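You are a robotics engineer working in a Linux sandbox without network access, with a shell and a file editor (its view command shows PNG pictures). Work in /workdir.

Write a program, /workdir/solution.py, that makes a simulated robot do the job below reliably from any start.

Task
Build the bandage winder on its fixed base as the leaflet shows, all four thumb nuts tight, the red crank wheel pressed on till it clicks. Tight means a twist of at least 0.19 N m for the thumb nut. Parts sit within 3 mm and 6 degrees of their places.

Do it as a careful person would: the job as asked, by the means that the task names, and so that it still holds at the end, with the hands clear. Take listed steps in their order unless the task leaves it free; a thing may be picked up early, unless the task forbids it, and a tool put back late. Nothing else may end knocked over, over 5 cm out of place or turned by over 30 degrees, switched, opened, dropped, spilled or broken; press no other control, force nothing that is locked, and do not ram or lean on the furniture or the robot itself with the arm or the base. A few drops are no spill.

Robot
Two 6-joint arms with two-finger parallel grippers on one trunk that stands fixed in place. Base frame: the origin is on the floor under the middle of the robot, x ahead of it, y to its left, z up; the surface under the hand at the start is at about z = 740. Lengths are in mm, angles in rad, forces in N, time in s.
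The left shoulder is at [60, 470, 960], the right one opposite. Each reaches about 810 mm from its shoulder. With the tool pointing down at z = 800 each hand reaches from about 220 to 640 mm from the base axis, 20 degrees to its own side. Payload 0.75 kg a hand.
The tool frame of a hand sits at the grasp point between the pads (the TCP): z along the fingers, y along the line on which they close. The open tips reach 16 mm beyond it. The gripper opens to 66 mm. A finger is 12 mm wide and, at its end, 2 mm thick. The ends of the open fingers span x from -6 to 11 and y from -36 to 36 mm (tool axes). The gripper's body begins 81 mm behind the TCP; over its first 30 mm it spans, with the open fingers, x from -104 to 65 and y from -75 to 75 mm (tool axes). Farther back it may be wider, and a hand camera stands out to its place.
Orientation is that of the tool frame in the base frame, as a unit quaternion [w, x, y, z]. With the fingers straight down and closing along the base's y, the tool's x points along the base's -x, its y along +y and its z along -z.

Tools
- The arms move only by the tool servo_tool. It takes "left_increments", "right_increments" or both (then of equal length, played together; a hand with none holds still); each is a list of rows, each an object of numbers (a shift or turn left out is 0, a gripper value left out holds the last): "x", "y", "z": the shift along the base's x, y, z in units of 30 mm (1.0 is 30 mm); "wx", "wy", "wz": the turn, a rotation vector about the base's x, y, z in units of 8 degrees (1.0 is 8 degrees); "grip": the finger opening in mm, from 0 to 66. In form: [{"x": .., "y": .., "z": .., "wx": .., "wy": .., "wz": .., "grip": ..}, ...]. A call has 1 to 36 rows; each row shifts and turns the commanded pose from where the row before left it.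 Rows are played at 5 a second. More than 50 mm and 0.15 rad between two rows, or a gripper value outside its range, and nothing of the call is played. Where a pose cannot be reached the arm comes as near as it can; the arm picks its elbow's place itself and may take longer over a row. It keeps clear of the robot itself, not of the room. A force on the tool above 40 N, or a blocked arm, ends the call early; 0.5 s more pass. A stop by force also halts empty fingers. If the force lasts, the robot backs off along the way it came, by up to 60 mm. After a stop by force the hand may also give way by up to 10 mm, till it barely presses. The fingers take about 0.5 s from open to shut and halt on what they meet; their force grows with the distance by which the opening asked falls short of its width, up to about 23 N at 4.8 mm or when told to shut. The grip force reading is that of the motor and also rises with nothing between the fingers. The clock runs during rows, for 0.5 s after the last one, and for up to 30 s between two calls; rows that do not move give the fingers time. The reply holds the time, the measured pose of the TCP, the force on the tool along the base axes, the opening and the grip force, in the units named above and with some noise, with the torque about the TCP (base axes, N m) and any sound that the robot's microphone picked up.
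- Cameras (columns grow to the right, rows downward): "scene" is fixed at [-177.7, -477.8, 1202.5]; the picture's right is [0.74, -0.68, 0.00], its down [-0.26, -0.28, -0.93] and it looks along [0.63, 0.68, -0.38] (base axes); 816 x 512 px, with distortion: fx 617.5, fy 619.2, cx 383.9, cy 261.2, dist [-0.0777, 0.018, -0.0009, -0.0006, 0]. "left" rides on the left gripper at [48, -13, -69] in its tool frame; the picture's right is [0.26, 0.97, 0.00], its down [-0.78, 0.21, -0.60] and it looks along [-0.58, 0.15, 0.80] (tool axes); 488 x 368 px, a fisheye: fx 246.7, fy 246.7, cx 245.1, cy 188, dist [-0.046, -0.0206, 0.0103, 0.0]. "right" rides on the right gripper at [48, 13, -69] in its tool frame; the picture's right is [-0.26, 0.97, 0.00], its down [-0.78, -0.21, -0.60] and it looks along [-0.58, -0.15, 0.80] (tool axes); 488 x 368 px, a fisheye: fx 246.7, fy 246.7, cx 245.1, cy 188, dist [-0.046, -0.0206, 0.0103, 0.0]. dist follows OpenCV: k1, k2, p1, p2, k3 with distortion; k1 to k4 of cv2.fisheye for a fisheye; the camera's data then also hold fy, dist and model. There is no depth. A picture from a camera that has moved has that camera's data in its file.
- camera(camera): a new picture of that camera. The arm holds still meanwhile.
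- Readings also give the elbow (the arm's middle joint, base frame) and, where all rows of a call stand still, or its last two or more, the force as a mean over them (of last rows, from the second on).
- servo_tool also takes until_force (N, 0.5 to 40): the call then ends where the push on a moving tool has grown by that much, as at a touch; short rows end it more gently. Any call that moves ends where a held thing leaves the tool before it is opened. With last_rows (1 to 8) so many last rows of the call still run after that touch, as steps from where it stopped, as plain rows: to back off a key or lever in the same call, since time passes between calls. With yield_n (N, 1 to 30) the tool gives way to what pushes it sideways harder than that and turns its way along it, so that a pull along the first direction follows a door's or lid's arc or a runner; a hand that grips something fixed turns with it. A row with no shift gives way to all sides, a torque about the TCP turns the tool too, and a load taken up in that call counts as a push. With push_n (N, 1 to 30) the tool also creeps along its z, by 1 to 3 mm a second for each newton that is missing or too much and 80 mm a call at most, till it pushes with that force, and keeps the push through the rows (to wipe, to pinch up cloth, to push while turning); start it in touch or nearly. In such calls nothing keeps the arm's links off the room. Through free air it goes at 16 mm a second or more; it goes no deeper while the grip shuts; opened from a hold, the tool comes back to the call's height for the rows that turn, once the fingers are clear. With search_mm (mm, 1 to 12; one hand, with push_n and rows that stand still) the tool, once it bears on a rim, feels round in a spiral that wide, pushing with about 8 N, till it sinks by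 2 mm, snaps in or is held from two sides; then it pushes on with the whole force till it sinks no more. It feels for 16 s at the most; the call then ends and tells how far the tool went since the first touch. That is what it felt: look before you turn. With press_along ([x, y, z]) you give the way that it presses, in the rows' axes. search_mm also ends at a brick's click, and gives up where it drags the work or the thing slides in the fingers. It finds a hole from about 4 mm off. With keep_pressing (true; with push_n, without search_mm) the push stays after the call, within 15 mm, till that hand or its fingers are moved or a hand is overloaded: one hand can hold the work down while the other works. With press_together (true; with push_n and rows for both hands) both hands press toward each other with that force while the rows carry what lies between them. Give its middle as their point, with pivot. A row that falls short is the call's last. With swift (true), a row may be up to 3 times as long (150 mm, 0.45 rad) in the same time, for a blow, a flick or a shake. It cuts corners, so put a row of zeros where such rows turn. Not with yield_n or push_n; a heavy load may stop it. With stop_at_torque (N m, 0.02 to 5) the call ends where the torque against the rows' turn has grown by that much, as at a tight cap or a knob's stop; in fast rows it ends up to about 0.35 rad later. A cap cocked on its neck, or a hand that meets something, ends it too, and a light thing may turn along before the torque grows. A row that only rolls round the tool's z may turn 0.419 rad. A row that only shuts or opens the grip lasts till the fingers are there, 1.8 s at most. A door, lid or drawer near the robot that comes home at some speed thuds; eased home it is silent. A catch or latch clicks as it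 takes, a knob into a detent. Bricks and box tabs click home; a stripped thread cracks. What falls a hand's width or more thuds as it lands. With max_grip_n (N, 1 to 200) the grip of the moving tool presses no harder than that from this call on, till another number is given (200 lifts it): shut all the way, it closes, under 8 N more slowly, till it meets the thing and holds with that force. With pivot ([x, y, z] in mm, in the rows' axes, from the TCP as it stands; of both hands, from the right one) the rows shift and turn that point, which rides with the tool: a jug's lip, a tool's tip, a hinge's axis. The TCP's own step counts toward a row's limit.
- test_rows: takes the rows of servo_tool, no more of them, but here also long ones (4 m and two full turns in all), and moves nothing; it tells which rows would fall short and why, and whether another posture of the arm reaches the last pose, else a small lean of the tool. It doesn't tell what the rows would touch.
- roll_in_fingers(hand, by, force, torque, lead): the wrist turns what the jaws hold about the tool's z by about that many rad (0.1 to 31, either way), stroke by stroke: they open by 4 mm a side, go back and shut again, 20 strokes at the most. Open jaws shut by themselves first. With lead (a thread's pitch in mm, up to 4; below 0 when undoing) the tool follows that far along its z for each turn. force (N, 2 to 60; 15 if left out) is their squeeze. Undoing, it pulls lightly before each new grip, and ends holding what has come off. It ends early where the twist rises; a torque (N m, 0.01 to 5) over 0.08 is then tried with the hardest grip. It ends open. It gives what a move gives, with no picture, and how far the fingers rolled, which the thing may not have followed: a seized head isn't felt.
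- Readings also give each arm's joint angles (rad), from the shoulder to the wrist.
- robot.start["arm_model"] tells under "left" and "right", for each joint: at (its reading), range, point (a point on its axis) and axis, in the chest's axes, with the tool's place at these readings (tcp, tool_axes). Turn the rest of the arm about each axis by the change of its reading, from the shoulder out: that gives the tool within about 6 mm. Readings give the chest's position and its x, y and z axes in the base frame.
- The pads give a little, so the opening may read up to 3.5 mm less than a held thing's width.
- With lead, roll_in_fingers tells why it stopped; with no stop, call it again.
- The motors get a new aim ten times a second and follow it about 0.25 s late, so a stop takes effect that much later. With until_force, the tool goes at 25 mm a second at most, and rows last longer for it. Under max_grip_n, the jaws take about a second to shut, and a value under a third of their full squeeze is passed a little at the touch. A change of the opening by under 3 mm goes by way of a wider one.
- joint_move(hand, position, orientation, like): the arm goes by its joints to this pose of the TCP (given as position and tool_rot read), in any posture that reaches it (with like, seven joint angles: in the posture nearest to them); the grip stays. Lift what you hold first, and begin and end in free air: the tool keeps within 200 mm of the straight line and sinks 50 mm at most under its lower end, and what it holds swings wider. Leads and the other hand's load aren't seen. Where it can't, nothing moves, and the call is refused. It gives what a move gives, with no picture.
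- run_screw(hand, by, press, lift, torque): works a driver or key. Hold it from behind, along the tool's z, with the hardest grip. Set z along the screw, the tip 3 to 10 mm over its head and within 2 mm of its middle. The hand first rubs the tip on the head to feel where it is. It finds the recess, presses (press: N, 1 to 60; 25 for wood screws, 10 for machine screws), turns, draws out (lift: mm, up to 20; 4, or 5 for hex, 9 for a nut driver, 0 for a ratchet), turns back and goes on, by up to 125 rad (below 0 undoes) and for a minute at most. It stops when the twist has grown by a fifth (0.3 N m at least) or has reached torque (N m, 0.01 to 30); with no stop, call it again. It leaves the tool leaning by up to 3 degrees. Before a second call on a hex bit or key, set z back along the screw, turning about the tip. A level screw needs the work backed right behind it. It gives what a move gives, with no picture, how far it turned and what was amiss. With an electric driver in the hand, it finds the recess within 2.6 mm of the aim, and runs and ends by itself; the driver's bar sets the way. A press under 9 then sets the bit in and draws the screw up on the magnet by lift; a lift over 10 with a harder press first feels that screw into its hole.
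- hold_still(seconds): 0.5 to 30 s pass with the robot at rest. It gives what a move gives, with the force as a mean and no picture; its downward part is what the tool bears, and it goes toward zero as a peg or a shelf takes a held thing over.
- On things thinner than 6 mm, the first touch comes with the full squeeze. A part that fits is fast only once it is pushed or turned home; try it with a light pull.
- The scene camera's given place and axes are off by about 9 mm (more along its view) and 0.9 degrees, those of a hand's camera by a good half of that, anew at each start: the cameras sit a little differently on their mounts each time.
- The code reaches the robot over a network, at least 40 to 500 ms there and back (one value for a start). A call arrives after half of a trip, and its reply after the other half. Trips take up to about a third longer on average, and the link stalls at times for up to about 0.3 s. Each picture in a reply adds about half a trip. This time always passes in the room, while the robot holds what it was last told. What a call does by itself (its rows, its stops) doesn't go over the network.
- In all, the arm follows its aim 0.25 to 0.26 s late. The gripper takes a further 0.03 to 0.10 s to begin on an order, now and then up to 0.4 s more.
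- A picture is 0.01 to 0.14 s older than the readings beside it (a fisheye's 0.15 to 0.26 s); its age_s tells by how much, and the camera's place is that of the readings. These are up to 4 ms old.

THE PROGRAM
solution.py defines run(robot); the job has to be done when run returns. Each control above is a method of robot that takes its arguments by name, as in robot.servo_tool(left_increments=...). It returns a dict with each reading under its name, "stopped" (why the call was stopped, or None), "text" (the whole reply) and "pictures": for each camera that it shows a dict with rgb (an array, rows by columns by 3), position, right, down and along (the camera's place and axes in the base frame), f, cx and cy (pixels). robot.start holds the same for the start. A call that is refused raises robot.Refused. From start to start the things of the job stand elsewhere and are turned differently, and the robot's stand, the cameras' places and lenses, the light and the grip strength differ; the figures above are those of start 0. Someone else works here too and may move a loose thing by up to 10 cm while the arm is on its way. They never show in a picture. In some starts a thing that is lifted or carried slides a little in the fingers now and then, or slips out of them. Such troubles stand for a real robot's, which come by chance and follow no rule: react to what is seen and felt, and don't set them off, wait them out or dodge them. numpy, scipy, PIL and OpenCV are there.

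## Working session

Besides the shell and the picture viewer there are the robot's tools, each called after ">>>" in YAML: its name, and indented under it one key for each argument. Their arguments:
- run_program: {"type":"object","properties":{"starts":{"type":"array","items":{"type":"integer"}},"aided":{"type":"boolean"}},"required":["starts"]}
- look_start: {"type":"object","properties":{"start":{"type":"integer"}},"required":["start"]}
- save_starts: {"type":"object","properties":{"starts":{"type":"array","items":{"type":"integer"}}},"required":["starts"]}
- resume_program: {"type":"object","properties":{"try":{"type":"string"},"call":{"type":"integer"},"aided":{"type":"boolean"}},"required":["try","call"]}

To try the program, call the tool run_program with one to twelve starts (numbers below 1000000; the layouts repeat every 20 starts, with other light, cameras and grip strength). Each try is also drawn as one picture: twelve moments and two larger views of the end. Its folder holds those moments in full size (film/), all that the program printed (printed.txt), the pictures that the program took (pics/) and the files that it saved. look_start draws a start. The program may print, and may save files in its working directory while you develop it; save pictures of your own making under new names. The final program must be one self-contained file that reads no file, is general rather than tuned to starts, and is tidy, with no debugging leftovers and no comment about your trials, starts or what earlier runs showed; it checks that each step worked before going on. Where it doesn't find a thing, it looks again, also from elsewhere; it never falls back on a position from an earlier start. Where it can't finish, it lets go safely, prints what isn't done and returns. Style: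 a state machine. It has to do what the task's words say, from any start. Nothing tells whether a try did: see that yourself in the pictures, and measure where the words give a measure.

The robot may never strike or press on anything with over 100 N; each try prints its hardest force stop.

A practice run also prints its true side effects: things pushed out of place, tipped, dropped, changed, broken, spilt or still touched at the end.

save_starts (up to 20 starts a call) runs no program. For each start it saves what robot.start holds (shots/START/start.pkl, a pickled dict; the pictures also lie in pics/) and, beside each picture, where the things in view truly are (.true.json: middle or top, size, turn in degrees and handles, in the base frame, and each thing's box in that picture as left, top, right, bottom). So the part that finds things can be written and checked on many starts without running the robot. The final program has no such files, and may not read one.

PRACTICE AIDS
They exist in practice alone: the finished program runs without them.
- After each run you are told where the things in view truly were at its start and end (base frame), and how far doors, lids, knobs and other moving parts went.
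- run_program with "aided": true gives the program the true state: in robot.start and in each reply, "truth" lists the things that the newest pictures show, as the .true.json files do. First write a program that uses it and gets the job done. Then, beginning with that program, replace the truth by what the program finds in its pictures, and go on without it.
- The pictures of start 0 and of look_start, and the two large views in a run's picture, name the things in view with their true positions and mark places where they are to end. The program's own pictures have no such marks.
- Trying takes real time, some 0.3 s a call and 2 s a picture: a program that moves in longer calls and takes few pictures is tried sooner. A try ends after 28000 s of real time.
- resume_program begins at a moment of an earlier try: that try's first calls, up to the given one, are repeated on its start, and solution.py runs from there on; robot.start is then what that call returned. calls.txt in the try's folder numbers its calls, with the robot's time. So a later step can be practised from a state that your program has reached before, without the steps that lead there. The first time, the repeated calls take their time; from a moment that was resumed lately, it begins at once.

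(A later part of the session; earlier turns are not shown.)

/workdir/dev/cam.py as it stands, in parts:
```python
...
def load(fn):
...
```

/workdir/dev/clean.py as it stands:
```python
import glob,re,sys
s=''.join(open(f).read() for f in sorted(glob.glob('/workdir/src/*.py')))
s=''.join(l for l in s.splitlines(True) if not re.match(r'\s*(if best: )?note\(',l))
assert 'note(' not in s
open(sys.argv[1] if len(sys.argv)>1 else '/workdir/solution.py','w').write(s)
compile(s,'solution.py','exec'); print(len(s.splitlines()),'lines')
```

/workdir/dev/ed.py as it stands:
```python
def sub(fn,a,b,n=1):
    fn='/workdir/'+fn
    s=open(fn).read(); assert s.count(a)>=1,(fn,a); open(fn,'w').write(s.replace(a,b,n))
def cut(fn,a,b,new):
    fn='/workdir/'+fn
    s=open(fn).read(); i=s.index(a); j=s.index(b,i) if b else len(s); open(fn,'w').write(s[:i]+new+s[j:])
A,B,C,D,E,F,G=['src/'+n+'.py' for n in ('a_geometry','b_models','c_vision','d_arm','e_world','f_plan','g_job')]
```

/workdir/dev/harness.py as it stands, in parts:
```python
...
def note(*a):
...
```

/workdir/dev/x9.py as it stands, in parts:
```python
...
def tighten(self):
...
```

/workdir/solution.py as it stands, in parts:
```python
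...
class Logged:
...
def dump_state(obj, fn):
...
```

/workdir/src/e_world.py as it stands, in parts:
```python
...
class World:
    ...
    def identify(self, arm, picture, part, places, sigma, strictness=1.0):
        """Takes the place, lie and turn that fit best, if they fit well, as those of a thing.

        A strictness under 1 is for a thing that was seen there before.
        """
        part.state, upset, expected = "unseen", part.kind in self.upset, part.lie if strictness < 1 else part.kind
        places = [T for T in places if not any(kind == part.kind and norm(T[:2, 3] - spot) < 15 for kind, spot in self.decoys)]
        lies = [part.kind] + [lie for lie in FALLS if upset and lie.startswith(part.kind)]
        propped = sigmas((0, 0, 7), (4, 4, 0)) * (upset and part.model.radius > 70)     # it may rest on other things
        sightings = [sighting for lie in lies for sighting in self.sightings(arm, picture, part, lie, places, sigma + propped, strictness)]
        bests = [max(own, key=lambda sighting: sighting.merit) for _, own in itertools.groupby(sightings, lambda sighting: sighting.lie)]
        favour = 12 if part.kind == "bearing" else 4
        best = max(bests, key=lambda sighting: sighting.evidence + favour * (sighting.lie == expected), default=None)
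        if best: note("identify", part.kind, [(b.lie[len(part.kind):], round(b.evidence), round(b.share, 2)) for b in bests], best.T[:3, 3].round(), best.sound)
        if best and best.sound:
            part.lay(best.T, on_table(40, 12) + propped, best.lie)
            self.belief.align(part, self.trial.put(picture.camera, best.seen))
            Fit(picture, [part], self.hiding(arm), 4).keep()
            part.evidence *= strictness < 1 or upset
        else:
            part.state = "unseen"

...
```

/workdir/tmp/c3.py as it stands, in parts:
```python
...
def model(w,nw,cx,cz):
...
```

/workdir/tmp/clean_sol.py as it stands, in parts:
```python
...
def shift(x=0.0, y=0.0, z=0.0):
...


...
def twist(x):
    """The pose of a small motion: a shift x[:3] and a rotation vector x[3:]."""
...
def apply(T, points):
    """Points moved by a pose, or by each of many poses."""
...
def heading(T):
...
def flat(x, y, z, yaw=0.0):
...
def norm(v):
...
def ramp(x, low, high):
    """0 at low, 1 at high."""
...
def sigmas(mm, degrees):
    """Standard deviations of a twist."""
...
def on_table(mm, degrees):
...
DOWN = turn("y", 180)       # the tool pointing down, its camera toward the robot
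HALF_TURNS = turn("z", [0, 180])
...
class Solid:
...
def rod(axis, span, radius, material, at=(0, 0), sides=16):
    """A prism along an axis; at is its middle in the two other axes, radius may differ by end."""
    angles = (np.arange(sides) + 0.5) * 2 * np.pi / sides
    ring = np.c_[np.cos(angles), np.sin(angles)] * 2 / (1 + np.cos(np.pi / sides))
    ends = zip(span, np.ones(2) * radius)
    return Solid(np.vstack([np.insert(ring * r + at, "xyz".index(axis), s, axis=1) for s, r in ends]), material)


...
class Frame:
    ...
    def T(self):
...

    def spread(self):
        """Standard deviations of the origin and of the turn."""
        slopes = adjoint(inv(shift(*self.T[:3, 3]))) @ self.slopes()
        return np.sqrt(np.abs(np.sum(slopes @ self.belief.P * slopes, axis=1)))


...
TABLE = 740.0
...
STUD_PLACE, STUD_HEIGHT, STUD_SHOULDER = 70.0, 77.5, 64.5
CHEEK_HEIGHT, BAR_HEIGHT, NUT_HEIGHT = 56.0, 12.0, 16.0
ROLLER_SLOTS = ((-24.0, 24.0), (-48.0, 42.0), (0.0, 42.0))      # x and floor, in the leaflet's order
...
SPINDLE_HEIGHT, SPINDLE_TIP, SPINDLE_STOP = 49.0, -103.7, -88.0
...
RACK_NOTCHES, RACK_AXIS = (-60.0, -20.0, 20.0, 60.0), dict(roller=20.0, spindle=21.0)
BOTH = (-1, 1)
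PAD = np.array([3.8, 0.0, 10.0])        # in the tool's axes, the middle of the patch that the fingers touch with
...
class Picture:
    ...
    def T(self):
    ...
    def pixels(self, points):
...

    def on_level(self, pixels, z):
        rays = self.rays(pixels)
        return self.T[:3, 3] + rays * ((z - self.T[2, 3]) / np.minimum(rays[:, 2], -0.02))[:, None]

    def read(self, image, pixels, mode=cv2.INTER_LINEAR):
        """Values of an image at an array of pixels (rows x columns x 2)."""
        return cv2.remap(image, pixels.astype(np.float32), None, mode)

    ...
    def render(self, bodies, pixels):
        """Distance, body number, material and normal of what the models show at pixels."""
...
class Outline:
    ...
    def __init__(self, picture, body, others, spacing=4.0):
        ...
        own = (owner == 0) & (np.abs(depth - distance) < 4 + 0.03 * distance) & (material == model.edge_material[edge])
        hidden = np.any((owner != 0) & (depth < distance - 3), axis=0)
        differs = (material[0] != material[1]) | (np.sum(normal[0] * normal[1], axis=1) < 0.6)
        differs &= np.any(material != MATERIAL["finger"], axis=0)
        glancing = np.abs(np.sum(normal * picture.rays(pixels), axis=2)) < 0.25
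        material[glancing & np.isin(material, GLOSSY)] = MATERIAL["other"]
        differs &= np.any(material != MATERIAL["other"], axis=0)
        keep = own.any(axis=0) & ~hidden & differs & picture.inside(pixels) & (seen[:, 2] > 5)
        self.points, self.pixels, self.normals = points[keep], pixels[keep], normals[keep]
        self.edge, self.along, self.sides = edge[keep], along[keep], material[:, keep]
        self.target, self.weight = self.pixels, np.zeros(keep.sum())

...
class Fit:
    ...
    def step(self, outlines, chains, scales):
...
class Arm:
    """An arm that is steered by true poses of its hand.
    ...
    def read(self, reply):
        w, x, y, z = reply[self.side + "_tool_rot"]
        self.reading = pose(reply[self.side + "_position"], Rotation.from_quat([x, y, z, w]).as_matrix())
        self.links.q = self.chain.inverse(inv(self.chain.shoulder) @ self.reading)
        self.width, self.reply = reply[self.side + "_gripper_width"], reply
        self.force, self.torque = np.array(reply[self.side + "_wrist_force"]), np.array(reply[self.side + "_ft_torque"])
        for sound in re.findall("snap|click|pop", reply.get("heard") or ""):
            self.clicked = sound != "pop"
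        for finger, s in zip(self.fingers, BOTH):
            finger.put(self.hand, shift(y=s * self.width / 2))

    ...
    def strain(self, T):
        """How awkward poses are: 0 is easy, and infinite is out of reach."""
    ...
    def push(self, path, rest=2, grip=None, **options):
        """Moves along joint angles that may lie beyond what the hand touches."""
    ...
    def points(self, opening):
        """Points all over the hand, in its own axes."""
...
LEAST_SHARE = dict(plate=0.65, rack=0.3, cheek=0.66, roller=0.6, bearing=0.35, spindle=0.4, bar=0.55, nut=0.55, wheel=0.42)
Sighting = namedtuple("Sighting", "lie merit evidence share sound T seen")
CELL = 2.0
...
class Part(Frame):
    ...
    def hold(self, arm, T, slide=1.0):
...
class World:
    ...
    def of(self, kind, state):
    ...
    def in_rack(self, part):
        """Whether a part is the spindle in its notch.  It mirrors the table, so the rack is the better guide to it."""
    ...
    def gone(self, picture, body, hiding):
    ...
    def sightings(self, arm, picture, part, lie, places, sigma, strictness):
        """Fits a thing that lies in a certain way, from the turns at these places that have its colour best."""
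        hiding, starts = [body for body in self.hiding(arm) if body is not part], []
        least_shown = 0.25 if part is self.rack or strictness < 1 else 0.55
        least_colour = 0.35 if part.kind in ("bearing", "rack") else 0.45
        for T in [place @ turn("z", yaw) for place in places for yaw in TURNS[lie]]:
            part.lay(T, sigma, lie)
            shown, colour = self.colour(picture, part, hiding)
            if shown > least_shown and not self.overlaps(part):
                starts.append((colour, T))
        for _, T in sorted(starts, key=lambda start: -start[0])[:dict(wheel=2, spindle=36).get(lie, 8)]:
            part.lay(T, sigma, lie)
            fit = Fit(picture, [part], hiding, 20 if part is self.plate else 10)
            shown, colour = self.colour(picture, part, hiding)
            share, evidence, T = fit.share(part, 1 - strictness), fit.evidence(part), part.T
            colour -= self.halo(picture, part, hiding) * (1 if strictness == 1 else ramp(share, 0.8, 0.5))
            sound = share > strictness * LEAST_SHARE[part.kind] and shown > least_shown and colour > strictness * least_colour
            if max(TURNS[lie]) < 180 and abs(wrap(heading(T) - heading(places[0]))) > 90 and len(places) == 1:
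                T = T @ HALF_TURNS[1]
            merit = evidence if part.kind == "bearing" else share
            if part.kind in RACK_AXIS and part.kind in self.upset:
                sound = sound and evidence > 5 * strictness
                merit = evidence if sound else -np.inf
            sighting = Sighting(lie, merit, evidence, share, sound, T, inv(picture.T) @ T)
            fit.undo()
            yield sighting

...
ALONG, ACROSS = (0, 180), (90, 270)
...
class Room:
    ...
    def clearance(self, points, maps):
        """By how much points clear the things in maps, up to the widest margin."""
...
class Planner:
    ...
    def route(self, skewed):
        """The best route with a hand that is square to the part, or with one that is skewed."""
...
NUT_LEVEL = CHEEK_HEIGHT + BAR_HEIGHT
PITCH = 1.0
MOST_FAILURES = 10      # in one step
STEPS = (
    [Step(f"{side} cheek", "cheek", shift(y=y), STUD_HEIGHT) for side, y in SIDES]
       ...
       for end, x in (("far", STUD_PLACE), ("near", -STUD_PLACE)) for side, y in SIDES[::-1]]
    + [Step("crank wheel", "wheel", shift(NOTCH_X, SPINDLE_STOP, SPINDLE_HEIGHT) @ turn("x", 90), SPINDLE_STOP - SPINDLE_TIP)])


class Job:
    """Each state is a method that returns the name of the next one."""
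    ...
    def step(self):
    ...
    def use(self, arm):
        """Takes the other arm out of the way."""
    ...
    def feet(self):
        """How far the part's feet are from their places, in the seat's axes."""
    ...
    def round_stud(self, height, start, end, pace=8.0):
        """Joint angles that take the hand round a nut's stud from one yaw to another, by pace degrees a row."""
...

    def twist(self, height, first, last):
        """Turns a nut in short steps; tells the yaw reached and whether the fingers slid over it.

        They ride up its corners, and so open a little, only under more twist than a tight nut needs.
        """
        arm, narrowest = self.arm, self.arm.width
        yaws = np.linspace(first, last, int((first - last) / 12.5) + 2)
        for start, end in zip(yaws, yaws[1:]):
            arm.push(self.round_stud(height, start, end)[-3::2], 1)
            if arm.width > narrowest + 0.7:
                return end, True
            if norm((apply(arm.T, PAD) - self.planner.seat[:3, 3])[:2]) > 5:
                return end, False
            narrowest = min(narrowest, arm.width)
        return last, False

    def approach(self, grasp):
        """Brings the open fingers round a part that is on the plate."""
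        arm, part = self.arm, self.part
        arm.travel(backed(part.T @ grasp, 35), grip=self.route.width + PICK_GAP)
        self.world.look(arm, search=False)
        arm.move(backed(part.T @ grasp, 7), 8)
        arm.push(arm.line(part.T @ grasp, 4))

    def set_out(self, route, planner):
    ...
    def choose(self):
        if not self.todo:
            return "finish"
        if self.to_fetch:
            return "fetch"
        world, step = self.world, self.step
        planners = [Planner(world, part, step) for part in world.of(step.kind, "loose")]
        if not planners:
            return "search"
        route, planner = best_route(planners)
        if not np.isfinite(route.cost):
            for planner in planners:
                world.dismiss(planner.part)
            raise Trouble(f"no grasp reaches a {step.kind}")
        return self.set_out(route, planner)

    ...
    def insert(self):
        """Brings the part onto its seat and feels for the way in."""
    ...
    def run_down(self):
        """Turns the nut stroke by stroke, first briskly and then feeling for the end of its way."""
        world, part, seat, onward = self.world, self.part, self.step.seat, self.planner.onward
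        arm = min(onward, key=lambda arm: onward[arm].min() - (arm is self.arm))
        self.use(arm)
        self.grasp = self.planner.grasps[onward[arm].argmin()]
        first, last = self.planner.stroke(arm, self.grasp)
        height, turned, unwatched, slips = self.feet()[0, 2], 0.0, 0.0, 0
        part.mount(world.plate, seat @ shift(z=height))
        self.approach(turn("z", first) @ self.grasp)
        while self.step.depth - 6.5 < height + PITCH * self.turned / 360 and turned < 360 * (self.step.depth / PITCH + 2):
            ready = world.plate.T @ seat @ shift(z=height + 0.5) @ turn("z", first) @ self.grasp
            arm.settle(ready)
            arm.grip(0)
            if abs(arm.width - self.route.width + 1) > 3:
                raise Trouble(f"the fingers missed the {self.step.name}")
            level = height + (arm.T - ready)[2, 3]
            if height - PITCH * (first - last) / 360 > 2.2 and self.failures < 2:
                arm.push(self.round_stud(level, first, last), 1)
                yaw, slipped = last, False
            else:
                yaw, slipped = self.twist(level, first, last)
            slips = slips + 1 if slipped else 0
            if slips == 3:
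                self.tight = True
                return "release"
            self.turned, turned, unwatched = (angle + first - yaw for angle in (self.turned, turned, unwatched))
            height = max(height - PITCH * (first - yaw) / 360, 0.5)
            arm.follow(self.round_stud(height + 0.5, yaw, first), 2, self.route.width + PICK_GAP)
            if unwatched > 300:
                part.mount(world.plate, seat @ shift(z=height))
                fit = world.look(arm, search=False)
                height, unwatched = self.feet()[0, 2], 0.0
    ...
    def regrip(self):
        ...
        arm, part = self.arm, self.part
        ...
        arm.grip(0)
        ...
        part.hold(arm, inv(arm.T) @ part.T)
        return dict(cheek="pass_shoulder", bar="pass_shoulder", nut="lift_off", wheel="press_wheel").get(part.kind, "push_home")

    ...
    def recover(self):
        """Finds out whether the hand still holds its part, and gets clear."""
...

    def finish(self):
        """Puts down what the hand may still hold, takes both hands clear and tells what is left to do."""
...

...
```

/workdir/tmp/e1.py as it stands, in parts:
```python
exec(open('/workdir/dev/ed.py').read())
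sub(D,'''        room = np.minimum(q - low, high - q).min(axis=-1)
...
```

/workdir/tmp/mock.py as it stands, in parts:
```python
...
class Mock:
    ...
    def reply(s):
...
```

```bash
cd /workdir && cat dev/x11.py; cat dev/base.py | head -5; python - <<'E'
exec(open('/workdir/dev/ed.py').read())
cut(A,'\n    def spread(self):','','')
sub(A,'''"""A prism along an axis; at is its middle in the two other axes, radius may differ by end."""''','''"""A prism along an axis; at is its middle in the two other axes."""''')
sub(A,'''    ends = zip(span, np.ones(2) * radius)
    return Solid(np.vstack([np.insert(ring * r + at, "xyz".index(axis), s, axis=1) for s, r in ends]), material)''',
'''    return Solid(np.vstack([np.insert(ring * radius + at, "xyz".index(axis), end, axis=1) for end in span]), material)''')
sub(B,'CHEEK_HEIGHT, BAR_HEIGHT, NUT_HEIGHT = 56.0, 12.0, 16.0','CHEEK_HEIGHT, BAR_HEIGHT = 56.0, 12.0')
cut(C,'    def on_level(self, pixels, z):','    def read(self, image','')
sub(C,'''        self.points, self.pixels, self.normals = points[keep], pixels[keep], normals[keep]
        self.edge, self.along, self.sides = edge[keep], along[keep], material[:, keep]
''','''        self.points, self.pixels, self.normals, self.sides = points[keep], pixels[keep], normals[keep], material[:, keep]
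''')
sub(D,'''        self.width, self.reply = reply[self.side + "_gripper_width"], reply
        self.force, self.torque = np.array(reply[self.side + "_wrist_force"]), np.array(reply[self.side + "_ft_torque"])
''','''        self.width, self.torque, self.reply = reply[self.side + "_gripper_width"], reply[self.side + "_ft_torque"], reply
''')
sub(E,'"lie merit evidence share sound T seen"','"lie merit evidence sound T seen"')
sub(E,'Sighting(lie, merit, evidence, share, sound,','Sighting(lie, merit, evidence, sound,')
sub(E,'round(b.evidence), round(b.share, 2))','round(b.evidence), round(b.merit, 2))')
# tightness by slip and reading
sub(G,'PITCH = 1.0\n','PITCH = 1.0\nTIGHT = 0.19            # N m\n')
cut(G,'    def twist(self, height','    def approach(self','''    def tighten(self, height, first, last):
        """Turns a nut in short steps; tells the yaw reached, and the twist at which the fingers slid over it or else 0.

        They ride up its corners, and so open a little, only under more twist than a tight nut needs.
        """
        arm, narrowest, torque = self.arm, self.arm.width, 0.0
        yaws = np.linspace(first, last, int((first - last) / 12.5) + 2)
        for start, end in zip(yaws, yaws[1:]):
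            arm.push(self.round_stud(height, start, end)[-3::2], 1)
            note("    step", first - end, arm.width, np.array(arm.torque))
            narrowest, torque = min(narrowest, arm.width), max(torque, arm.torque[2])
            if arm.width > narrowest + 0.7:
                return end, torque
            if norm((apply(arm.T, PAD) - self.planner.seat[:3, 3])[:2]) > 5:
                return end, 0.0
        return last, 0.0

''')
sub(G,'height, turned, unwatched, slips = self.feet()[0, 2], 0.0, 0.0, 0\n','height, turned, unwatched, slips = self.feet()[0, 2], 0.0, 0.0, []\n')
sub(G,'''                yaw, slipped = last, False
            else:
                yaw, slipped = self.twist(level, first, last)
            note("  stroke", first - yaw, slipped, height, level - height, arm.width, arm.force, arm.torque)
            slips = slips + 1 if slipped else 0
            if slips == 3:
                self.tight = True
''','''                yaw, torque = last, 0.0
            else:
                yaw, torque = self.tighten(level, first, last)
            note("  stroke", first - yaw, torque > 0, height, level - height, arm.width, arm.force, np.array(arm.torque))
            slips = slips + [torque] if torque >= TIGHT else []
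            if len(slips) == 3:
                print(f"The {self.step.name} holds against {max(slips):.2f} N m.")
                self.tight = True
''')
sub(G,'''        if not self.todo:
            return "finish"''','''        if not self.todo:
            return "withdraw"''')
cut(G,'    def finish(self):','','''    def give_up(self):
        """Puts down what the hand may still hold."""
        if self.arm.load:
            getattr(self, self.recover())()
        return "withdraw"

    def withdraw(self):
        self.use(None)
        return "end"


ENDING = dict(give_up="withdraw", withdraw="end", end="end")       # these follow each other even after trouble


def run(robot):
    job, state = Job(robot), "survey"
    while state != "end":
        try:
            state = getattr(job, state)()
        except (Trouble, ValueError, robot.Refused) as trouble:
            print(f"Trouble in {state}: {trouble}.")
            job.failures += 1
            state = ENDING.get(state, "recover" if job.part else "survey")
        if job.failures > MOST_FAILURES and state not in ENDING:
            state = "give_up"
    print("Not done: " + ", ".join(step.name for step in job.todo) + "." if job.todo else "The winder is built.")
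''')
E
tail -c 300 src/a_geometry.py; python dev/clean.py tmp/clean_sol.py; python tmp/unused.py tmp/clean_sol.py; awk 'length>128 {print FILENAME": "FNR": "$0}' src/*.py | grep -v "note("
```

```text
LIMIT=3800
def run(robot):
    job=None
    try:
        r=Logged(robot); job,state=Job(r),'survey'
        while state:
            now=max(a.reply['time'] for a in job.world.arms)
            note('STATE',state,job.step.name if job.todo else '',round(now),round(_time.process_time()))
            job.next=state; dump_state(job,f'state_{Logged.count:04d}_{state}.pkl')
            try: state=getattr(job,state)()
            except (Trouble,robot.Refused) as e:
                note('TROUBLE',e); print(f'Trouble in {state} at {round(now)}: {str(e)[:100]}'); job.failures+=1; state='recover' if job.part else 'survey'
            if state and (job.failures>MOST_FAILURES or now>LIMIT): state='finish'
    except Exception: note(_tb.format_exc()); print(_tb.format_exc()[-400:])
def drive(job,state,until,most=4):
    while state not in until:
        note('STATE',state,job.step.name if job.todo else '', round(job.arm.reply['time']) if job.arm else 0,round(_time.process_time()))
        job.next=state; dump_state(job,f'state_{Logged.count:04d}_{state}.pkl')
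        try: state=getattr(job,state)()
self.rest))

    def slopes(self):
        """The twist of this frame, about the base frame's origin, for each unknown."""
        slopes = self.parent.slopes() if self.parent else np.zeros((6, len(self.belief.x)))
        slopes[:, self.slots] = self.own_slopes() * self.sigma
        return slopes
2108 lines
longest line 147 23
src/c_vision.py: 46:             brass=np.maximum(ramp(blue, -0.3, -0.55) * ramp(red + 0.38 * blue, 0.06, -0.03), ramp(blue, -0.48, -0.6) * ramp(red, 0.8, 0.6)),
src/c_vision.py: 47:             cream=ramp(warm, 0.03, 0.08) * ramp(warm, 0.35, 0.25) * (0.55 * ramp(light, 0.2, 0.3) + 0.45 * ramp(light, 0.95, 1.2)),
src/d_arm.py: 183:             rows += [dict(zip(("x", "y", "z", "wx", "wy", "wz"), (step / parts / sigmas(30, 8)).tolist())) for _ in range(parts)]
src/d_arm.py: 240:         fingers = [points + (0, s * opening / 2, 0) for s in BOTH for points in (FINGERS[s].solids[0].skin(9), FINGERS[s].skin[::5])]
src/e_world.py: 194:                 if body.state == "loose" and body is not self.plate and not self.in_rack(body) and self.gone(picture, body, hiding):
src/e_world.py: 212:             if other.state == "loose" and other is not self.plate and norm(other.T[:2, 3] - part.T[:2, 3]) < part.model.radius + 50:
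src/e_world.py: 235:             guesses += [(0, 2, shift(*PAD) @ pose(rotation=rotation(way * share)) @ shift(*-PAD) @ before) for share in (0.25, 0.5, 0.75, 1)]
src/e_world.py: 256:         return shown.sum() / max(np.sum(picture.render([body], pixels)[1] == 0), 1), picture.likeness[material[shown], row, column].mean()
src/e_world.py: 314:         racked = [part for part in self.of("roller", "loose") if part.T[2, 3] > TABLE + 15 and norm((part.T - picture.T)[:3, 3]) < 420]
src/e_world.py: 315:         if racked and (self.rack.state == "unseen" or not ("roller" in self.upset or all(in_notch(self.rack.T, part) for part in racked))):
src/e_world.py: 319:             self.identify(arm, picture, self.rack, [T for T, count in zip(places, counts) if count == max(counts)], on_table(2, 1))
src/e_world.py: 350:         self.identify(arm, picture, part, [before if is_rod else flat(*before[:3, 3], heading(before))], on_table(3, 6), strictness)
src/e_world.py: 365:         sightings = [sighting for lie in lies for sighting in self.sightings(arm, picture, part, lie, places, sigma + propped, strictness)]
src/e_world.py: 366:         bests = [max(own, key=lambda sighting: sighting.merit) for _, own in itertools.groupby(sightings, lambda sighting: sighting.lie)]
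src/e_world.py: 418:             if other is not part and not (other is self.rack and middle[2] > TABLE + 15 and part.kind in RACK_AXIS) and part is not self.rack:
src/f_plan.py: 21:     "cheek": Handling([Grip(15.8, [(-12, 0, 44, 0), (15, 0, 44, 0.3), (-36, 0, 44, 1.5), (-64, 0, 44, 9), (64, 0, 44, 9)], ALONG)],
src/f_plan.py: 26:                          Grip(31.8, [(0, a * 10, 11, 0) for a in BOTH], ACROSS)], ONCE, HALF_TURNS, [(a * 11, 0, 0) for a in BOTH]),
src/f_plan.py: 175:         detours = (self.DETOUR + min(costs.min() for costs in self.onward.values()) + self.oddness + (lean / 20) ** 2 + (yaw / 30) ** 2
src/f_plan.py: 206:         room = np.minimum(self.room.clearance(outline, self.room.tops), self.room.clearance(outline, self.room.strangers)).min(axis=1)
src/f_plan.py: 216:                 return here + np.minimum(arm.strain(places @ shift(z=50) @ DOWN), arm.strain(places @ shift(z=50) @ DOWN @ HALF_TURNS[1]))[:, None]
src/g_job.py: 25:     + [Step(f"roller {i + 1}", "roller", shift(x, 0, floor + 3.85), CHEEK_HEIGHT - floor) for i, (x, floor) in enumerate(ROLLER_SLOTS)]
src/g_job.py: 161:         self.to_fetch = [part for kind in ("bearing", "bar", "nut", "wheel") for part in world.of(kind, "loose") if world.behind_plate(part.T)]
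src/g_job.py: 200:         return self.set_out(route._replace(direct=False), planner) if part.state == "loose" and np.isfinite(route.cost) else "choose"
src/g_job.py: 297:                     return dict(cheek="pass_shoulder", bar="pass_shoulder", nut="start_nut", wheel="press_wheel").get(kind, "push_home")
```

```bash
cd /workdir && python dev/clean.py tmp/before.py && python - <<'E'
exec(open('/workdir/dev/ed.py').read())
def br(fn,a,b,indent):
    sub(fn,a+' '+b,a+'\n'+' '*indent+b)
br(C,'ramp(red + 0.38 * blue, 0.06, -0.03),','ramp(blue, -0.48',29)
sub(C,'cream=ramp(warm, 0.03, 0.08) * ramp(warm, 0.35, 0.25) * (0.55 * ramp(light, 0.2, 0.3) + 0.45 * ramp(light, 0.95, 1.2)),',
 'cream=(ramp(warm, 0.03, 0.08) * ramp(warm, 0.35, 0.25)\n                   * (0.55 * ramp(light, 0.2, 0.3) + 0.45 * ramp(light, 0.95, 1.2))),')
br(D,'sigmas(30, 8)).tolist()))','for _ in range(parts)]',21)
br(D,'fingers = [points + (0, s * opening / 2, 0)','for s in BOTH',19)
sub(E,'if body.state == "loose" and body is not self.plate and not self.in_rack(body) and self.gone(picture, body, hiding):',
 'if (body.state == "loose" and body is not self.plate and not self.in_rack(body)\n                        and self.gone(picture, body, hiding)):')
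sub(E,'if other.state == "loose" and other is not self.plate and norm(other.T[:2, 3] - part.T[:2, 3]) < part.model.radius + 50:',
 'if (other.state == "loose" and other is not self.plate\n                    and norm(other.T[:2, 3] - part.T[:2, 3]) < part.model.radius + 50):')
br(E,'@ shift(*-PAD) @ before)','for share in (0.25',24)
sub(E,'return shown.sum() / max(np.sum(picture.render([body], pixels)[1] == 0), 1), picture.likeness[material[shown], row, column].mean()',
 'return (shown.sum() / max(np.sum(picture.render([body], pixels)[1] == 0), 1),\n                picture.likeness[material[shown], row, column].mean())')
br(E,'racked = [part for part in self.of("roller", "loose")','if part.T[2, 3]',18)
br(E,'if racked and (self.rack.state == "unseen"','or not ("roller"',23)
br(E,'if count == max(counts)],','on_table(2, 1))',26)
br(E,'flat(*before[:3, 3], heading(before))],','on_table(3, 6), strictness)',22)
br(E,'sightings = [sighting for lie in lies','for sighting in',21)
br(E,'bests = [max(own, key=lambda sighting: sighting.merit)','for _, own',17)
sub(E,'if other is not part and not (other is self.rack and middle[2] > TABLE + 15 and part.kind in RACK_AXIS) and part is not self.rack:',
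 'if (other is not part and not (other is self.rack and middle[2] > TABLE + 15 and part.kind in RACK_AXIS)\n                    and part is not self.rack):')
br(F,'(-36, 0, 44, 1.5),','(-64, 0, 44, 9)',35)
br(F,'for a in BOTH], ACROSS)],','ONCE, HALF_TURNS, [(a * 11',24)
sub(F,' + self.oddness + (lean / 20) ** 2 + (yaw / 30) ** 2\n                   + np.where(',' + self.oddness\n                   + (lean / 20) ** 2 + (yaw / 30) ** 2 + np.where(')
br(F,'room = np.minimum(self.room.clearance(outline, self.room.tops),','self.room.clearance(outline',26)
br(F,'arm.strain(places @ shift(z=50) @ DOWN),','arm.strain(places',41)
br(G,'CHEEK_HEIGHT - floor)','for i, (x, floor)',7)
br(G,'for part in world.of(kind, "loose")','if world.behind_plate',25)
E
python dev/clean.py tmp/clean_sol.py; python - <<'E'
import ast
print(ast.dump(ast.parse(open('/workdir/tmp/before.py').read()))==ast.dump(ast.parse(open('/workdir/tmp/clean_sol.py').read())))
exec(open('/workdir/dev/ed.py').read())
sub(G,'''        return self.set_out(route._replace(direct=False), planner) if part.state == "loose" and np.isfinite(route.cost) else "choose"
''','''        if part.state == "loose" and np.isfinite(route.cost):
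            return self.set_out(route._replace(direct=False), planner)
        return "choose"
''')
sub(G,'''return dict(cheek="pass_shoulder", bar="pass_shoulder", nut="start_nut", wheel="press_wheel").get(kind, "push_home")''','''return ONCE_ENTERED.get(kind, "push_home")''')
sub(G,'''return dict(cheek="pass_shoulder", bar="pass_shoulder", nut="lift_off", wheel="press_wheel").get(part.kind, "push_home")''','''return "lift_off" if part.kind == "nut" else ONCE_ENTERED.get(part.kind, "push_home")''')
sub(G,''' SPINDLE_STOP - SPINDLE_TIP)])
''',''' SPINDLE_STOP - SPINDLE_TIP)])
ONCE_ENTERED = dict(cheek="pass_shoulder", bar="pass_shoulder", nut="start_nut", wheel="press_wheel")      # the next state
''')
E
cat > dev/x11.py <<'E'
LIMIT=3800
Arm.force=property(lambda s:np.array(s.reply[s.side+'_wrist_force']))
def run(robot):
    job=None
    try:
        r=Logged(robot); job,state=Job(r),'survey'
        while state!='end':
            now=max(a.reply['time'] for a in job.world.arms)
            note('STATE',state,job.step.name if job.todo else '',round(now),round(_time.process_time()))
            job.next=state; dump_state(job,f'state_{Logged.count:04d}_{state}.pkl')
            try: state=getattr(job,state)()
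            except (Trouble,ValueError,robot.Refused) as e:
                note('TROUBLE',e if isinstance(e,Trouble) else _tb.format_exc()); print(f'Trouble in {state} at {round(now)}: {str(e)[:100]}'); job.failures+=1; state=ENDING.get(state,'recover' if job.part else 'survey')
            if state not in ENDING and (job.failures>MOST_FAILURES or now>LIMIT): state='give_up'
        print('todo',[s.name for s in job.todo])
    except Exception: note(_tb.format_exc()); print(_tb.format_exc()[-400:])
E
python dev/clean.py; python tmp/unused.py solution.py; rm -rf bak/src_026; cp -r src bak/src_026; cp solution.py bak/solution_026.py; grep -n -i "start[0-9 ]*[0-9]\|trial\|run [0-9]\|debug\|todo" solution.py | grep -v "self.trial\|\.todo" | head; sed -n '/^class Job/,/def use/p' solution.py; df -h /workdir | tail -1
```

```text
2108 lines
2129 lines
True
2132 lines
longest line 128 0
class Job:
    """Each state is a method that returns the name of the next one."""

    def __init__(self, robot):
        self.world = World(robot)
        self.todo, self.failures = list(STEPS), 0
        self.arm = self.part = self.planner = self.route = self.place = self.grasp = None
        self.tight, self.turned = False, 0.0
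        self.parked, self.to_fetch = set(), []

    # Helpers -----------------------------------------------------------------------------------
    @property
    def step(self):
        return self.todo[0]

    @property
    def handling(self):
        return HANDLING[self.part.lie]

    def use(self, arm):
/dev/vda        252G  5.6G   76G   7% /
```

>>> run_program:
  starts: [60,61,62,63]

```text
start 60: the program ran to its end; ended at 1979 s after 912 calls; force stops 0; side effects: none; picture: runs/026_start60/film.png
truly, at the start (base frame, mm): winder cheek middle [579.0, 132.0, 768.0], turned 4.0 degrees; brass bearing middle [460.0, 528.0, 750.0], turned 5.0 degrees; clamp bar middle [458.0, -148.0, 746.0], turned -112.0 degrees; winder cheek middle [405.0, -42.0, 768.0], turned -77.0 degrees; brass bearing middle [625.0, 318.0, 750.0], turned 18.0 degrees; clamp bar middle [358.0, 37.0, 746.0], turned 95.0 degrees; guide roller middle [347.0, 379.0, 760.0], turned 3.0 degrees; guide roller middle [387.0, 381.0, 760.0], turned 3.0 degrees; guide roller middle [427.0, 383.0, 760.0], turned 3.0 degrees; winder spindle middle [468.0, 376.0, 761.0], turned 3.0 degrees; thumb nut middle [527.0, -19.0, 748.0], turned -173.0 degrees; thumb nut middle [497.0, 29.0, 748.0], turned -110.0 degrees; thumb nut middle [376.0, -239.0, 748.0], turned -173.0 degrees; thumb nut middle [496.0, -222.0, 748.0], turned -153.0 degrees; crank wheel middle [278.0, 433.0, 762.0], turned -98.0 degrees; notched rest middle [408.0, 382.0, 751.0], turned -87.0 degrees
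truly, at the end (base frame, mm): winder cheek middle [440.0, 240.0, 786.0], turned -90.0 degrees; brass bearing middle [477.0, 240.0, 804.0], turned 90.0 degrees; clamp bar middle [440.0, 100.0, 820.0], turned 90.0 degrees; winder cheek middle [441.0, 100.0, 786.0], turned -90.0 degrees; clamp bar middle [441.0, 240.0, 820.0], turned 90.0 degrees; guide roller middle [393.0, 170.0, 804.0], turned 0.0 degrees; guide roller middle [416.0, 169.0, 786.0], turned 0.0 degrees; guide roller middle [441.0, 169.0, 804.0], turned 0.0 degrees; thumb nut middle [510.0, 100.0, 834.0], turned -112.0 degrees; thumb nut middle [370.0, 240.0, 834.0], turned 98.0 degrees; thumb nut middle [370.0, 100.0, 834.0], turned 1.0 degrees; crank wheel middle [479.0, 61.0, 807.0], turned -179.0 degrees; tank seal middle [330.0, -430.0, 747.0], turned -90.0 degrees; solution cup middle [330.0, -335.0, 758.0], turned -90.0 degrees; round face mask middle [425.0, -335.0, 767.0], turned 90.0 degrees; notched rest middle [400.0, 382.0, 751.0], turned -87.0 degrees
The far right nut holds against 0.55 N m.
The far left nut holds against 0.54 N m.
The near right nut holds against 0.49 N m.
The near left nut holds against 0.49 N m.
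The winder is built.

start 61: the program ran to its end; ended at 2376 s after 922 calls; force stops 0; side effects: none; picture: runs/026_start61/film.png
truly, at the start (base frame, mm): winder cheek middle [523.0, -32.0, 768.0], turned 71.0 degrees; brass bearing middle [378.0, 292.0, 750.0], turned -46.0 degrees; clamp bar middle [492.0, -152.0, 746.0], turned -85.0 degrees; winder cheek middle [472.0, -97.0, 768.0], turned -86.0 degrees; brass bearing middle [733.0, 336.0, 750.0], turned -84.0 degrees; clamp bar middle [590.0, -260.0, 746.0], turned 57.0 degrees; guide roller middle [480.0, 333.0, 760.0], turned 11.0 degrees; guide roller middle [519.0, 341.0, 760.0], turned 11.0 degrees; guide roller middle [559.0, 349.0, 760.0], turned 11.0 degrees; winder spindle middle [600.0, 346.0, 761.0], turned 11.0 degrees; thumb nut middle [447.0, -293.0, 748.0], turned -47.0 degrees; thumb nut middle [474.0, -242.0, 748.0], turned 99.0 degrees; thumb nut middle [337.0, -153.0, 748.0], turned -103.0 degrees; thumb nut middle [322.0, 239.0, 748.0], turned 65.0 degrees; crank wheel middle [334.0, 491.0, 762.0], turned 118.0 degrees; notched rest middle [540.0, 345.0, 751.0], turned -79.0 degrees
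truly, at the end (base frame, mm): winder cheek middle [491.0, 50.0, 786.0], turned -90.0 degrees; brass bearing middle [527.0, 191.0, 804.0], turned 90.0 degrees; clamp bar middle [490.0, 190.0, 820.0], turned -90.0 degrees; winder cheek middle [490.0, 190.0, 786.0], turned -90.0 degrees; clamp bar middle [490.0, 50.0, 820.0], turned 90.0 degrees; guide roller middle [466.0, 119.0, 786.0], turned 0.0 degrees; guide roller middle [443.0, 120.0, 804.0], turned 0.0 degrees; guide roller middle [490.0, 118.0, 804.0], turned 0.0 degrees; winder spindle middle [528.0, 111.0, 807.0], turned 0.0 degrees; thumb nut middle [420.0, 50.0, 834.0], turned -89.0 degrees; thumb nut middle [560.0, 190.0, 834.0], turned -32.0 degrees; thumb nut middle [560.0, 50.0, 834.0], turned 17.0 degrees; crank wheel middle [529.0, 11.0, 807.0], turned 0.0 degrees; solution cup middle [380.0, -385.0, 758.0], turned -90.0 degrees; tank seal middle [380.0, -480.0, 747.0], turned -90.0 degrees; round face mask middle [475.0, -385.0, 767.0], turned 90.0 degrees
The far right nut holds against 0.74 N m.
The far left nut holds against 0.62 N m.
The near right nut holds against 0.53 N m.
The near left nut holds against 0.54 N m.
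The winder is built.

start 62: the program ran to its end; ended at 2190 s after 895 calls; force stops 0; side effects: none; picture: runs/026_start62/film.png
truly, at the start (base frame, mm): winder cheek middle [295.0, 50.0, 768.0], turned -175.0 degrees; brass bearing middle [667.0, 286.0, 750.0], turned -175.0 degrees; clamp bar middle [599.0, -129.0, 746.0], turned -76.0 degrees; winder cheek middle [606.0, -314.0, 768.0], turned 98.0 degrees; brass bearing middle [284.0, 507.0, 750.0], turned 75.0 degrees; clamp bar middle [392.0, -240.0, 746.0], turned -74.0 degrees; guide roller middle [486.0, 339.0, 760.0], turned 4.0 degrees; guide roller middle [526.0, 342.0, 760.0], turned 4.0 degrees; guide roller middle [566.0, 345.0, 760.0], turned 4.0 degrees; winder spindle middle [607.0, 337.0, 761.0], turned 4.0 degrees; thumb nut middle [353.0, 21.0, 748.0], turned 82.0 degrees; thumb nut middle [631.0, -33.0, 748.0], turned 124.0 degrees; thumb nut middle [540.0, -63.0, 748.0], turned -17.0 degrees; thumb nut middle [344.0, -55.0, 748.0], turned -45.0 degrees; crank wheel middle [368.0, 240.0, 762.0], turned 32.0 degrees; notched rest middle [547.0, 343.0, 751.0], turned -86.0 degrees
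truly, at the end (base frame, mm): winder cheek middle [491.0, 190.0, 786.0], turned -90.0 degrees; clamp bar middle [490.0, 50.0, 820.0], turned -90.0 degrees; winder cheek middle [490.0, 50.0, 786.0], turned -90.0 degrees; clamp bar middle [490.0, 189.0, 820.0], turned -90.0 degrees; guide roller middle [466.0, 119.0, 786.0], turned 0.0 degrees; guide roller middle [443.0, 119.0, 804.0], turned 0.0 degrees; thumb nut middle [420.0, 190.0, 834.0], turned 1.0 degrees; thumb nut middle [420.0, 50.0, 834.0], turned 6.0 degrees; crank wheel middle [528.0, 11.0, 807.0], turned 1.0 degrees; solution cup middle [380.0, -385.0, 758.0], turned -90.0 degrees; tank seal middle [380.0, -480.0, 747.0], turned -90.0 degrees; round face mask middle [475.0, -385.0, 767.0], turned 90.0 degrees; splash guard middle [475.0, -480.0, 756.0], turned -90.0 degrees; mist chamber middle [570.0, -385.0, 777.0], turned 90.0 degrees; notched rest middle [543.0, 343.0, 751.0], turned -86.0 degrees; nebuliser unit middle [490.0, -670.0, 786.0], turned -90.0 degrees
The far right nut holds against 0.56 N m.
The far left nut holds against 0.46 N m.
The near right nut holds against 0.48 N m.
The near left nut holds against 0.39 N m.
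The winder is built.

start 63: the program ran to its end; ended at 1828 s after 846 calls; force stops 0; side effects: none; picture: runs/026_start63/film.png
truly, at the start (base frame, mm): winder cheek middle [582.0, 126.0, 768.0], turned -179.0 degrees; brass bearing middle [293.0, 140.0, 750.0], turned -139.0 degrees; clamp bar middle [453.0, -226.0, 746.0], turned -87.0 degrees; winder cheek middle [442.0, -151.0, 768.0], turned -107.0 degrees; brass bearing middle [402.0, -85.0, 750.0], turned 176.0 degrees; clamp bar middle [500.0, -282.0, 746.0], turned 84.0 degrees; guide roller middle [399.0, 315.0, 760.0], turned 0.0 degrees; guide roller middle [439.0, 315.0, 760.0], turned 0.0 degrees; guide roller middle [479.0, 315.0, 760.0], turned 0.0 degrees; winder spindle middle [519.0, 305.0, 761.0], turned 0.0 degrees; thumb nut middle [318.0, -103.0, 748.0], turned 166.0 degrees; thumb nut middle [434.0, -336.0, 748.0], turned 179.0 degrees; thumb nut middle [280.0, -235.0, 748.0], turned 44.0 degrees; thumb nut middle [332.0, -291.0, 748.0], turned -128.0 degrees; crank wheel middle [591.0, 311.0, 762.0], turned -2.0 degrees; solution cup middle [330.0, -435.0, 758.0], turned -90.0 degrees
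truly, at the end (base frame, mm): winder cheek middle [440.0, 140.0, 786.0], turned -90.0 degrees; brass bearing middle [477.0, 141.0, 804.0], turned -90.0 degrees; clamp bar middle [440.0, 0.0, 820.0], turned 90.0 degrees; winder cheek middle [440.0, 1.0, 786.0], turned -90.0 degrees; brass bearing middle [477.0, 1.0, 804.0], turned 91.0 degrees; clamp bar middle [440.0, 140.0, 820.0], turned 90.0 degrees; guide roller middle [416.0, 70.0, 786.0], turned 0.0 degrees; guide roller middle [392.0, 70.0, 804.0], turned 0.0 degrees; guide roller middle [440.0, 69.0, 804.0], turned 0.0 degrees; winder spindle middle [477.0, 62.0, 807.0], turned 1.0 degrees; thumb nut middle [510.0, 140.0, 834.0], turned -73.0 degrees; thumb nut middle [370.0, 140.0, 834.0], turned 8.0 degrees; thumb nut middle [510.0, 0.0, 834.0], turned -23.0 degrees; thumb nut middle [370.0, 0.0, 834.0], turned 27.0 degrees; crank wheel middle [478.0, -38.0, 807.0], turned 1.0 degrees; solution cup middle [330.0, -435.0, 758.0], turned -90.0 degrees
The far right nut holds against 0.79 N m.
The far left nut holds against 0.51 N m.
The near right nut holds against 0.62 N m.
The near left nut holds against 0.66 N m.
The winder is built.
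```

View /workdir/runs/026_start62/film.png

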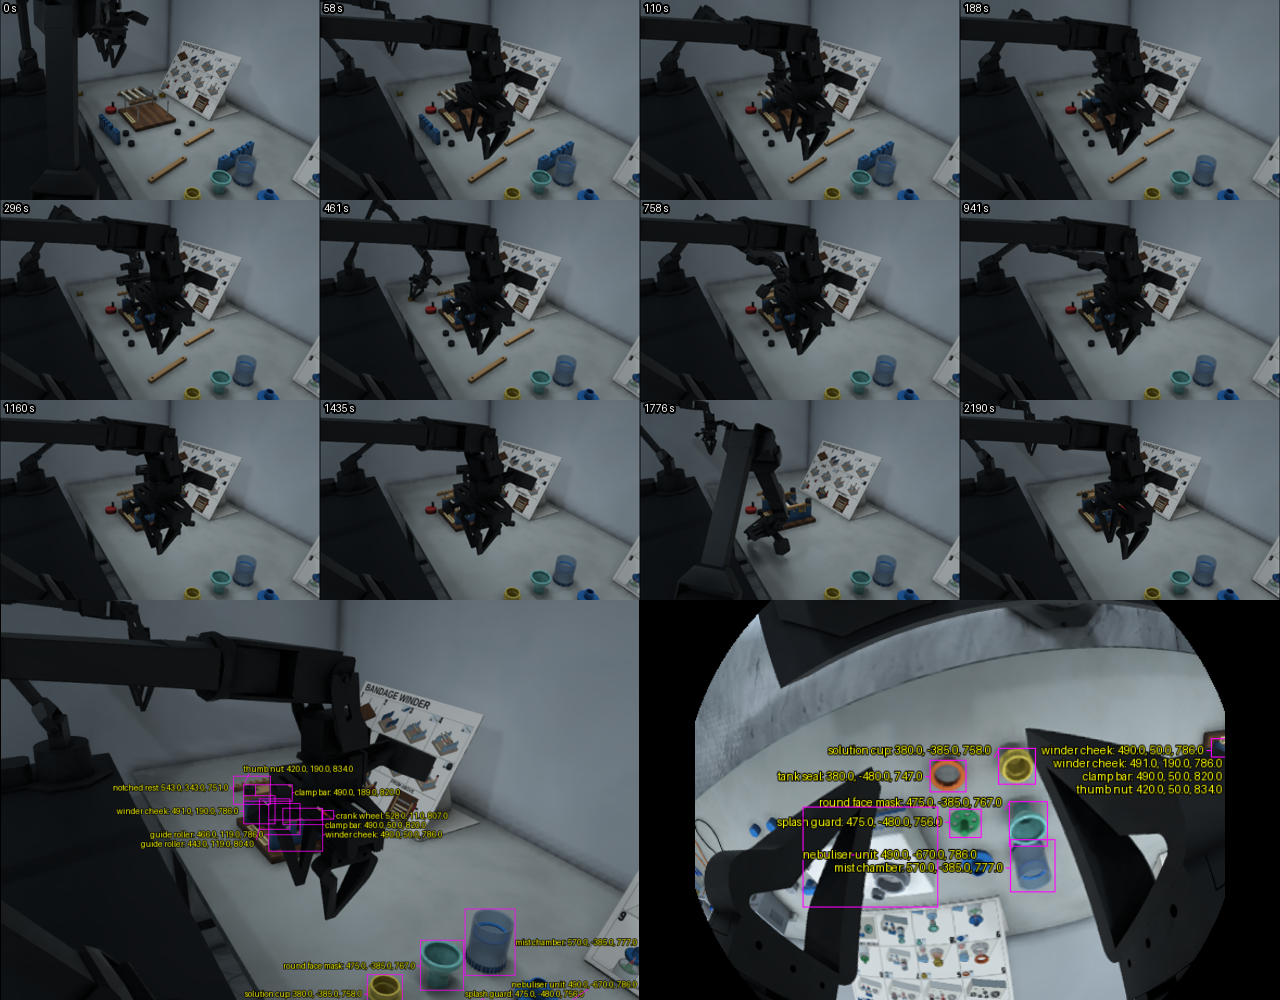

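```bash
cd /workdir; ls runs/026_start62 runs/026_start62/film; ls runs/026_start62/pics | tail -12; ls runs/026_start62/pics | wc -l; ls runs/026_start62/pics/*.json | tail -1 | xargs cat | head -c 600
```

```text
runs/026_start62:
calls.txt
film
film.png
pics
printed.txt
solution.py

runs/026_start62/film:
00_0s.png
01_58s.png
02_110s.png
03_188s.png
04_296s.png
05_461s.png
06_758s.png
07_941s.png
08_1160s.png
09_1435s.png
10_1776s.png
11_2190s.png
942_right.json
942_right.png
944_right.json
944_right.png
951_right.json
951_right.png
953_right.json
953_right.png
956_right.json
956_right.png
962_right.json
962_right.png
340
{"position": [508.3, -89.9, 841.7], "right": [-0.9973, 0.06, 0.0426], "down": [0.0326, -0.1593, 0.9867], "along": [0.066, 0.9854, 0.1569], "f": 246.7, "cx": 245.1, "cy": 188.0, "fy": 246.7, "dist": [-0.046, -0.0206, 0.0103, 0.0], "model": "fisheye", "age_s": 0.206}
```

```bash
cd /workdir && cat > tmp/endv.py <<'E'
import sys,glob,json,numpy as np,cv2
rows=[]
for r in sys.argv[1:]:
    d=glob.glob('runs/*_start'+r)[-1]; fs=sorted(glob.glob(d+'/pics/*.png'),key=lambda f:int(f.split('/')[-1].split('_')[0]))
    info=[(f,json.load(open(f[:-3]+'json'))) for f in fs]
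    # last pictures taken high over the plate (the checks after the nuts) and the last one
    high=[f for f,j in info if j['position'][2]>925 and 'scene' not in f]
    tiles=[]
    for f in [fs[-8],fs[-4],fs[-1]]:
        im=cv2.imread(f); im=np.clip(im*(200/np.percentile(im,90)),0,255).astype(np.uint8)
        cv2.putText(im,r+' '+f.split('/')[-1],(5,15),0,0.5,(0,255,255),1); tiles.append(im)
    rows.append(np.hstack(tiles))
cv2.imwrite('tmp/a.png',np.vstack(rows))
E
python tmp/endv.py 60 61 62 63; for f in $(ls runs/026_start62/pics/*.json | tail -16); do python -c "
import json,sys; j=json.load(open('$f')); print('$f'[-14:],j['position'],j['along'])"; done
```

```text
/840_left.json [451.7, 155.1, 921.9] [-0.408, 0.4136, -0.8139]
/846_left.json [452.4, 154.6, 921.9] [-0.4093, 0.413, -0.8137]
/852_left.json [452.3, 154.6, 921.2] [-0.4064, 0.4174, -0.8128]
/858_left.json [453.0, 154.9, 920.7] [-0.409, 0.413, -0.8137]
/890_left.json [453.5, 154.9, 920.0] [-0.41, 0.4123, -0.8136]
/922_left.json [437.4, 143.1, 968.6] [-0.2043, 0.55, -0.8098]
/926_left.json [413.4, 241.1, 902.1] [-0.565, -0.0193, -0.8248]
/928_left.json [411.4, 239.0, 855.8] [-0.5713, -0.0179, -0.8206]
/934_left.json [275.8, 30.7, 857.5] [0.1417, -0.5772, -0.8042]
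/939_left.json [277.4, 27.9, 878.1] [0.1421, -0.5797, -0.8023]
942_right.json [300.4, -18.6, 906.1] [-0.0896, -0.2083, -0.974]
944_right.json [296.7, -10.0, 861.5] [-0.0936, -0.2093, -0.9734]
951_right.json [507.4, -114.1, 797.4] [0.0891, 0.9877, 0.1287]
953_right.json [508.8, -90.1, 797.8] [0.0734, 0.9866, 0.1457]
956_right.json [509.3, -73.1, 797.2] [0.0615, 0.9876, 0.1444]
962_right.json [508.3, -89.9, 841.7] [0.066, 0.9854, 0.1569]
```

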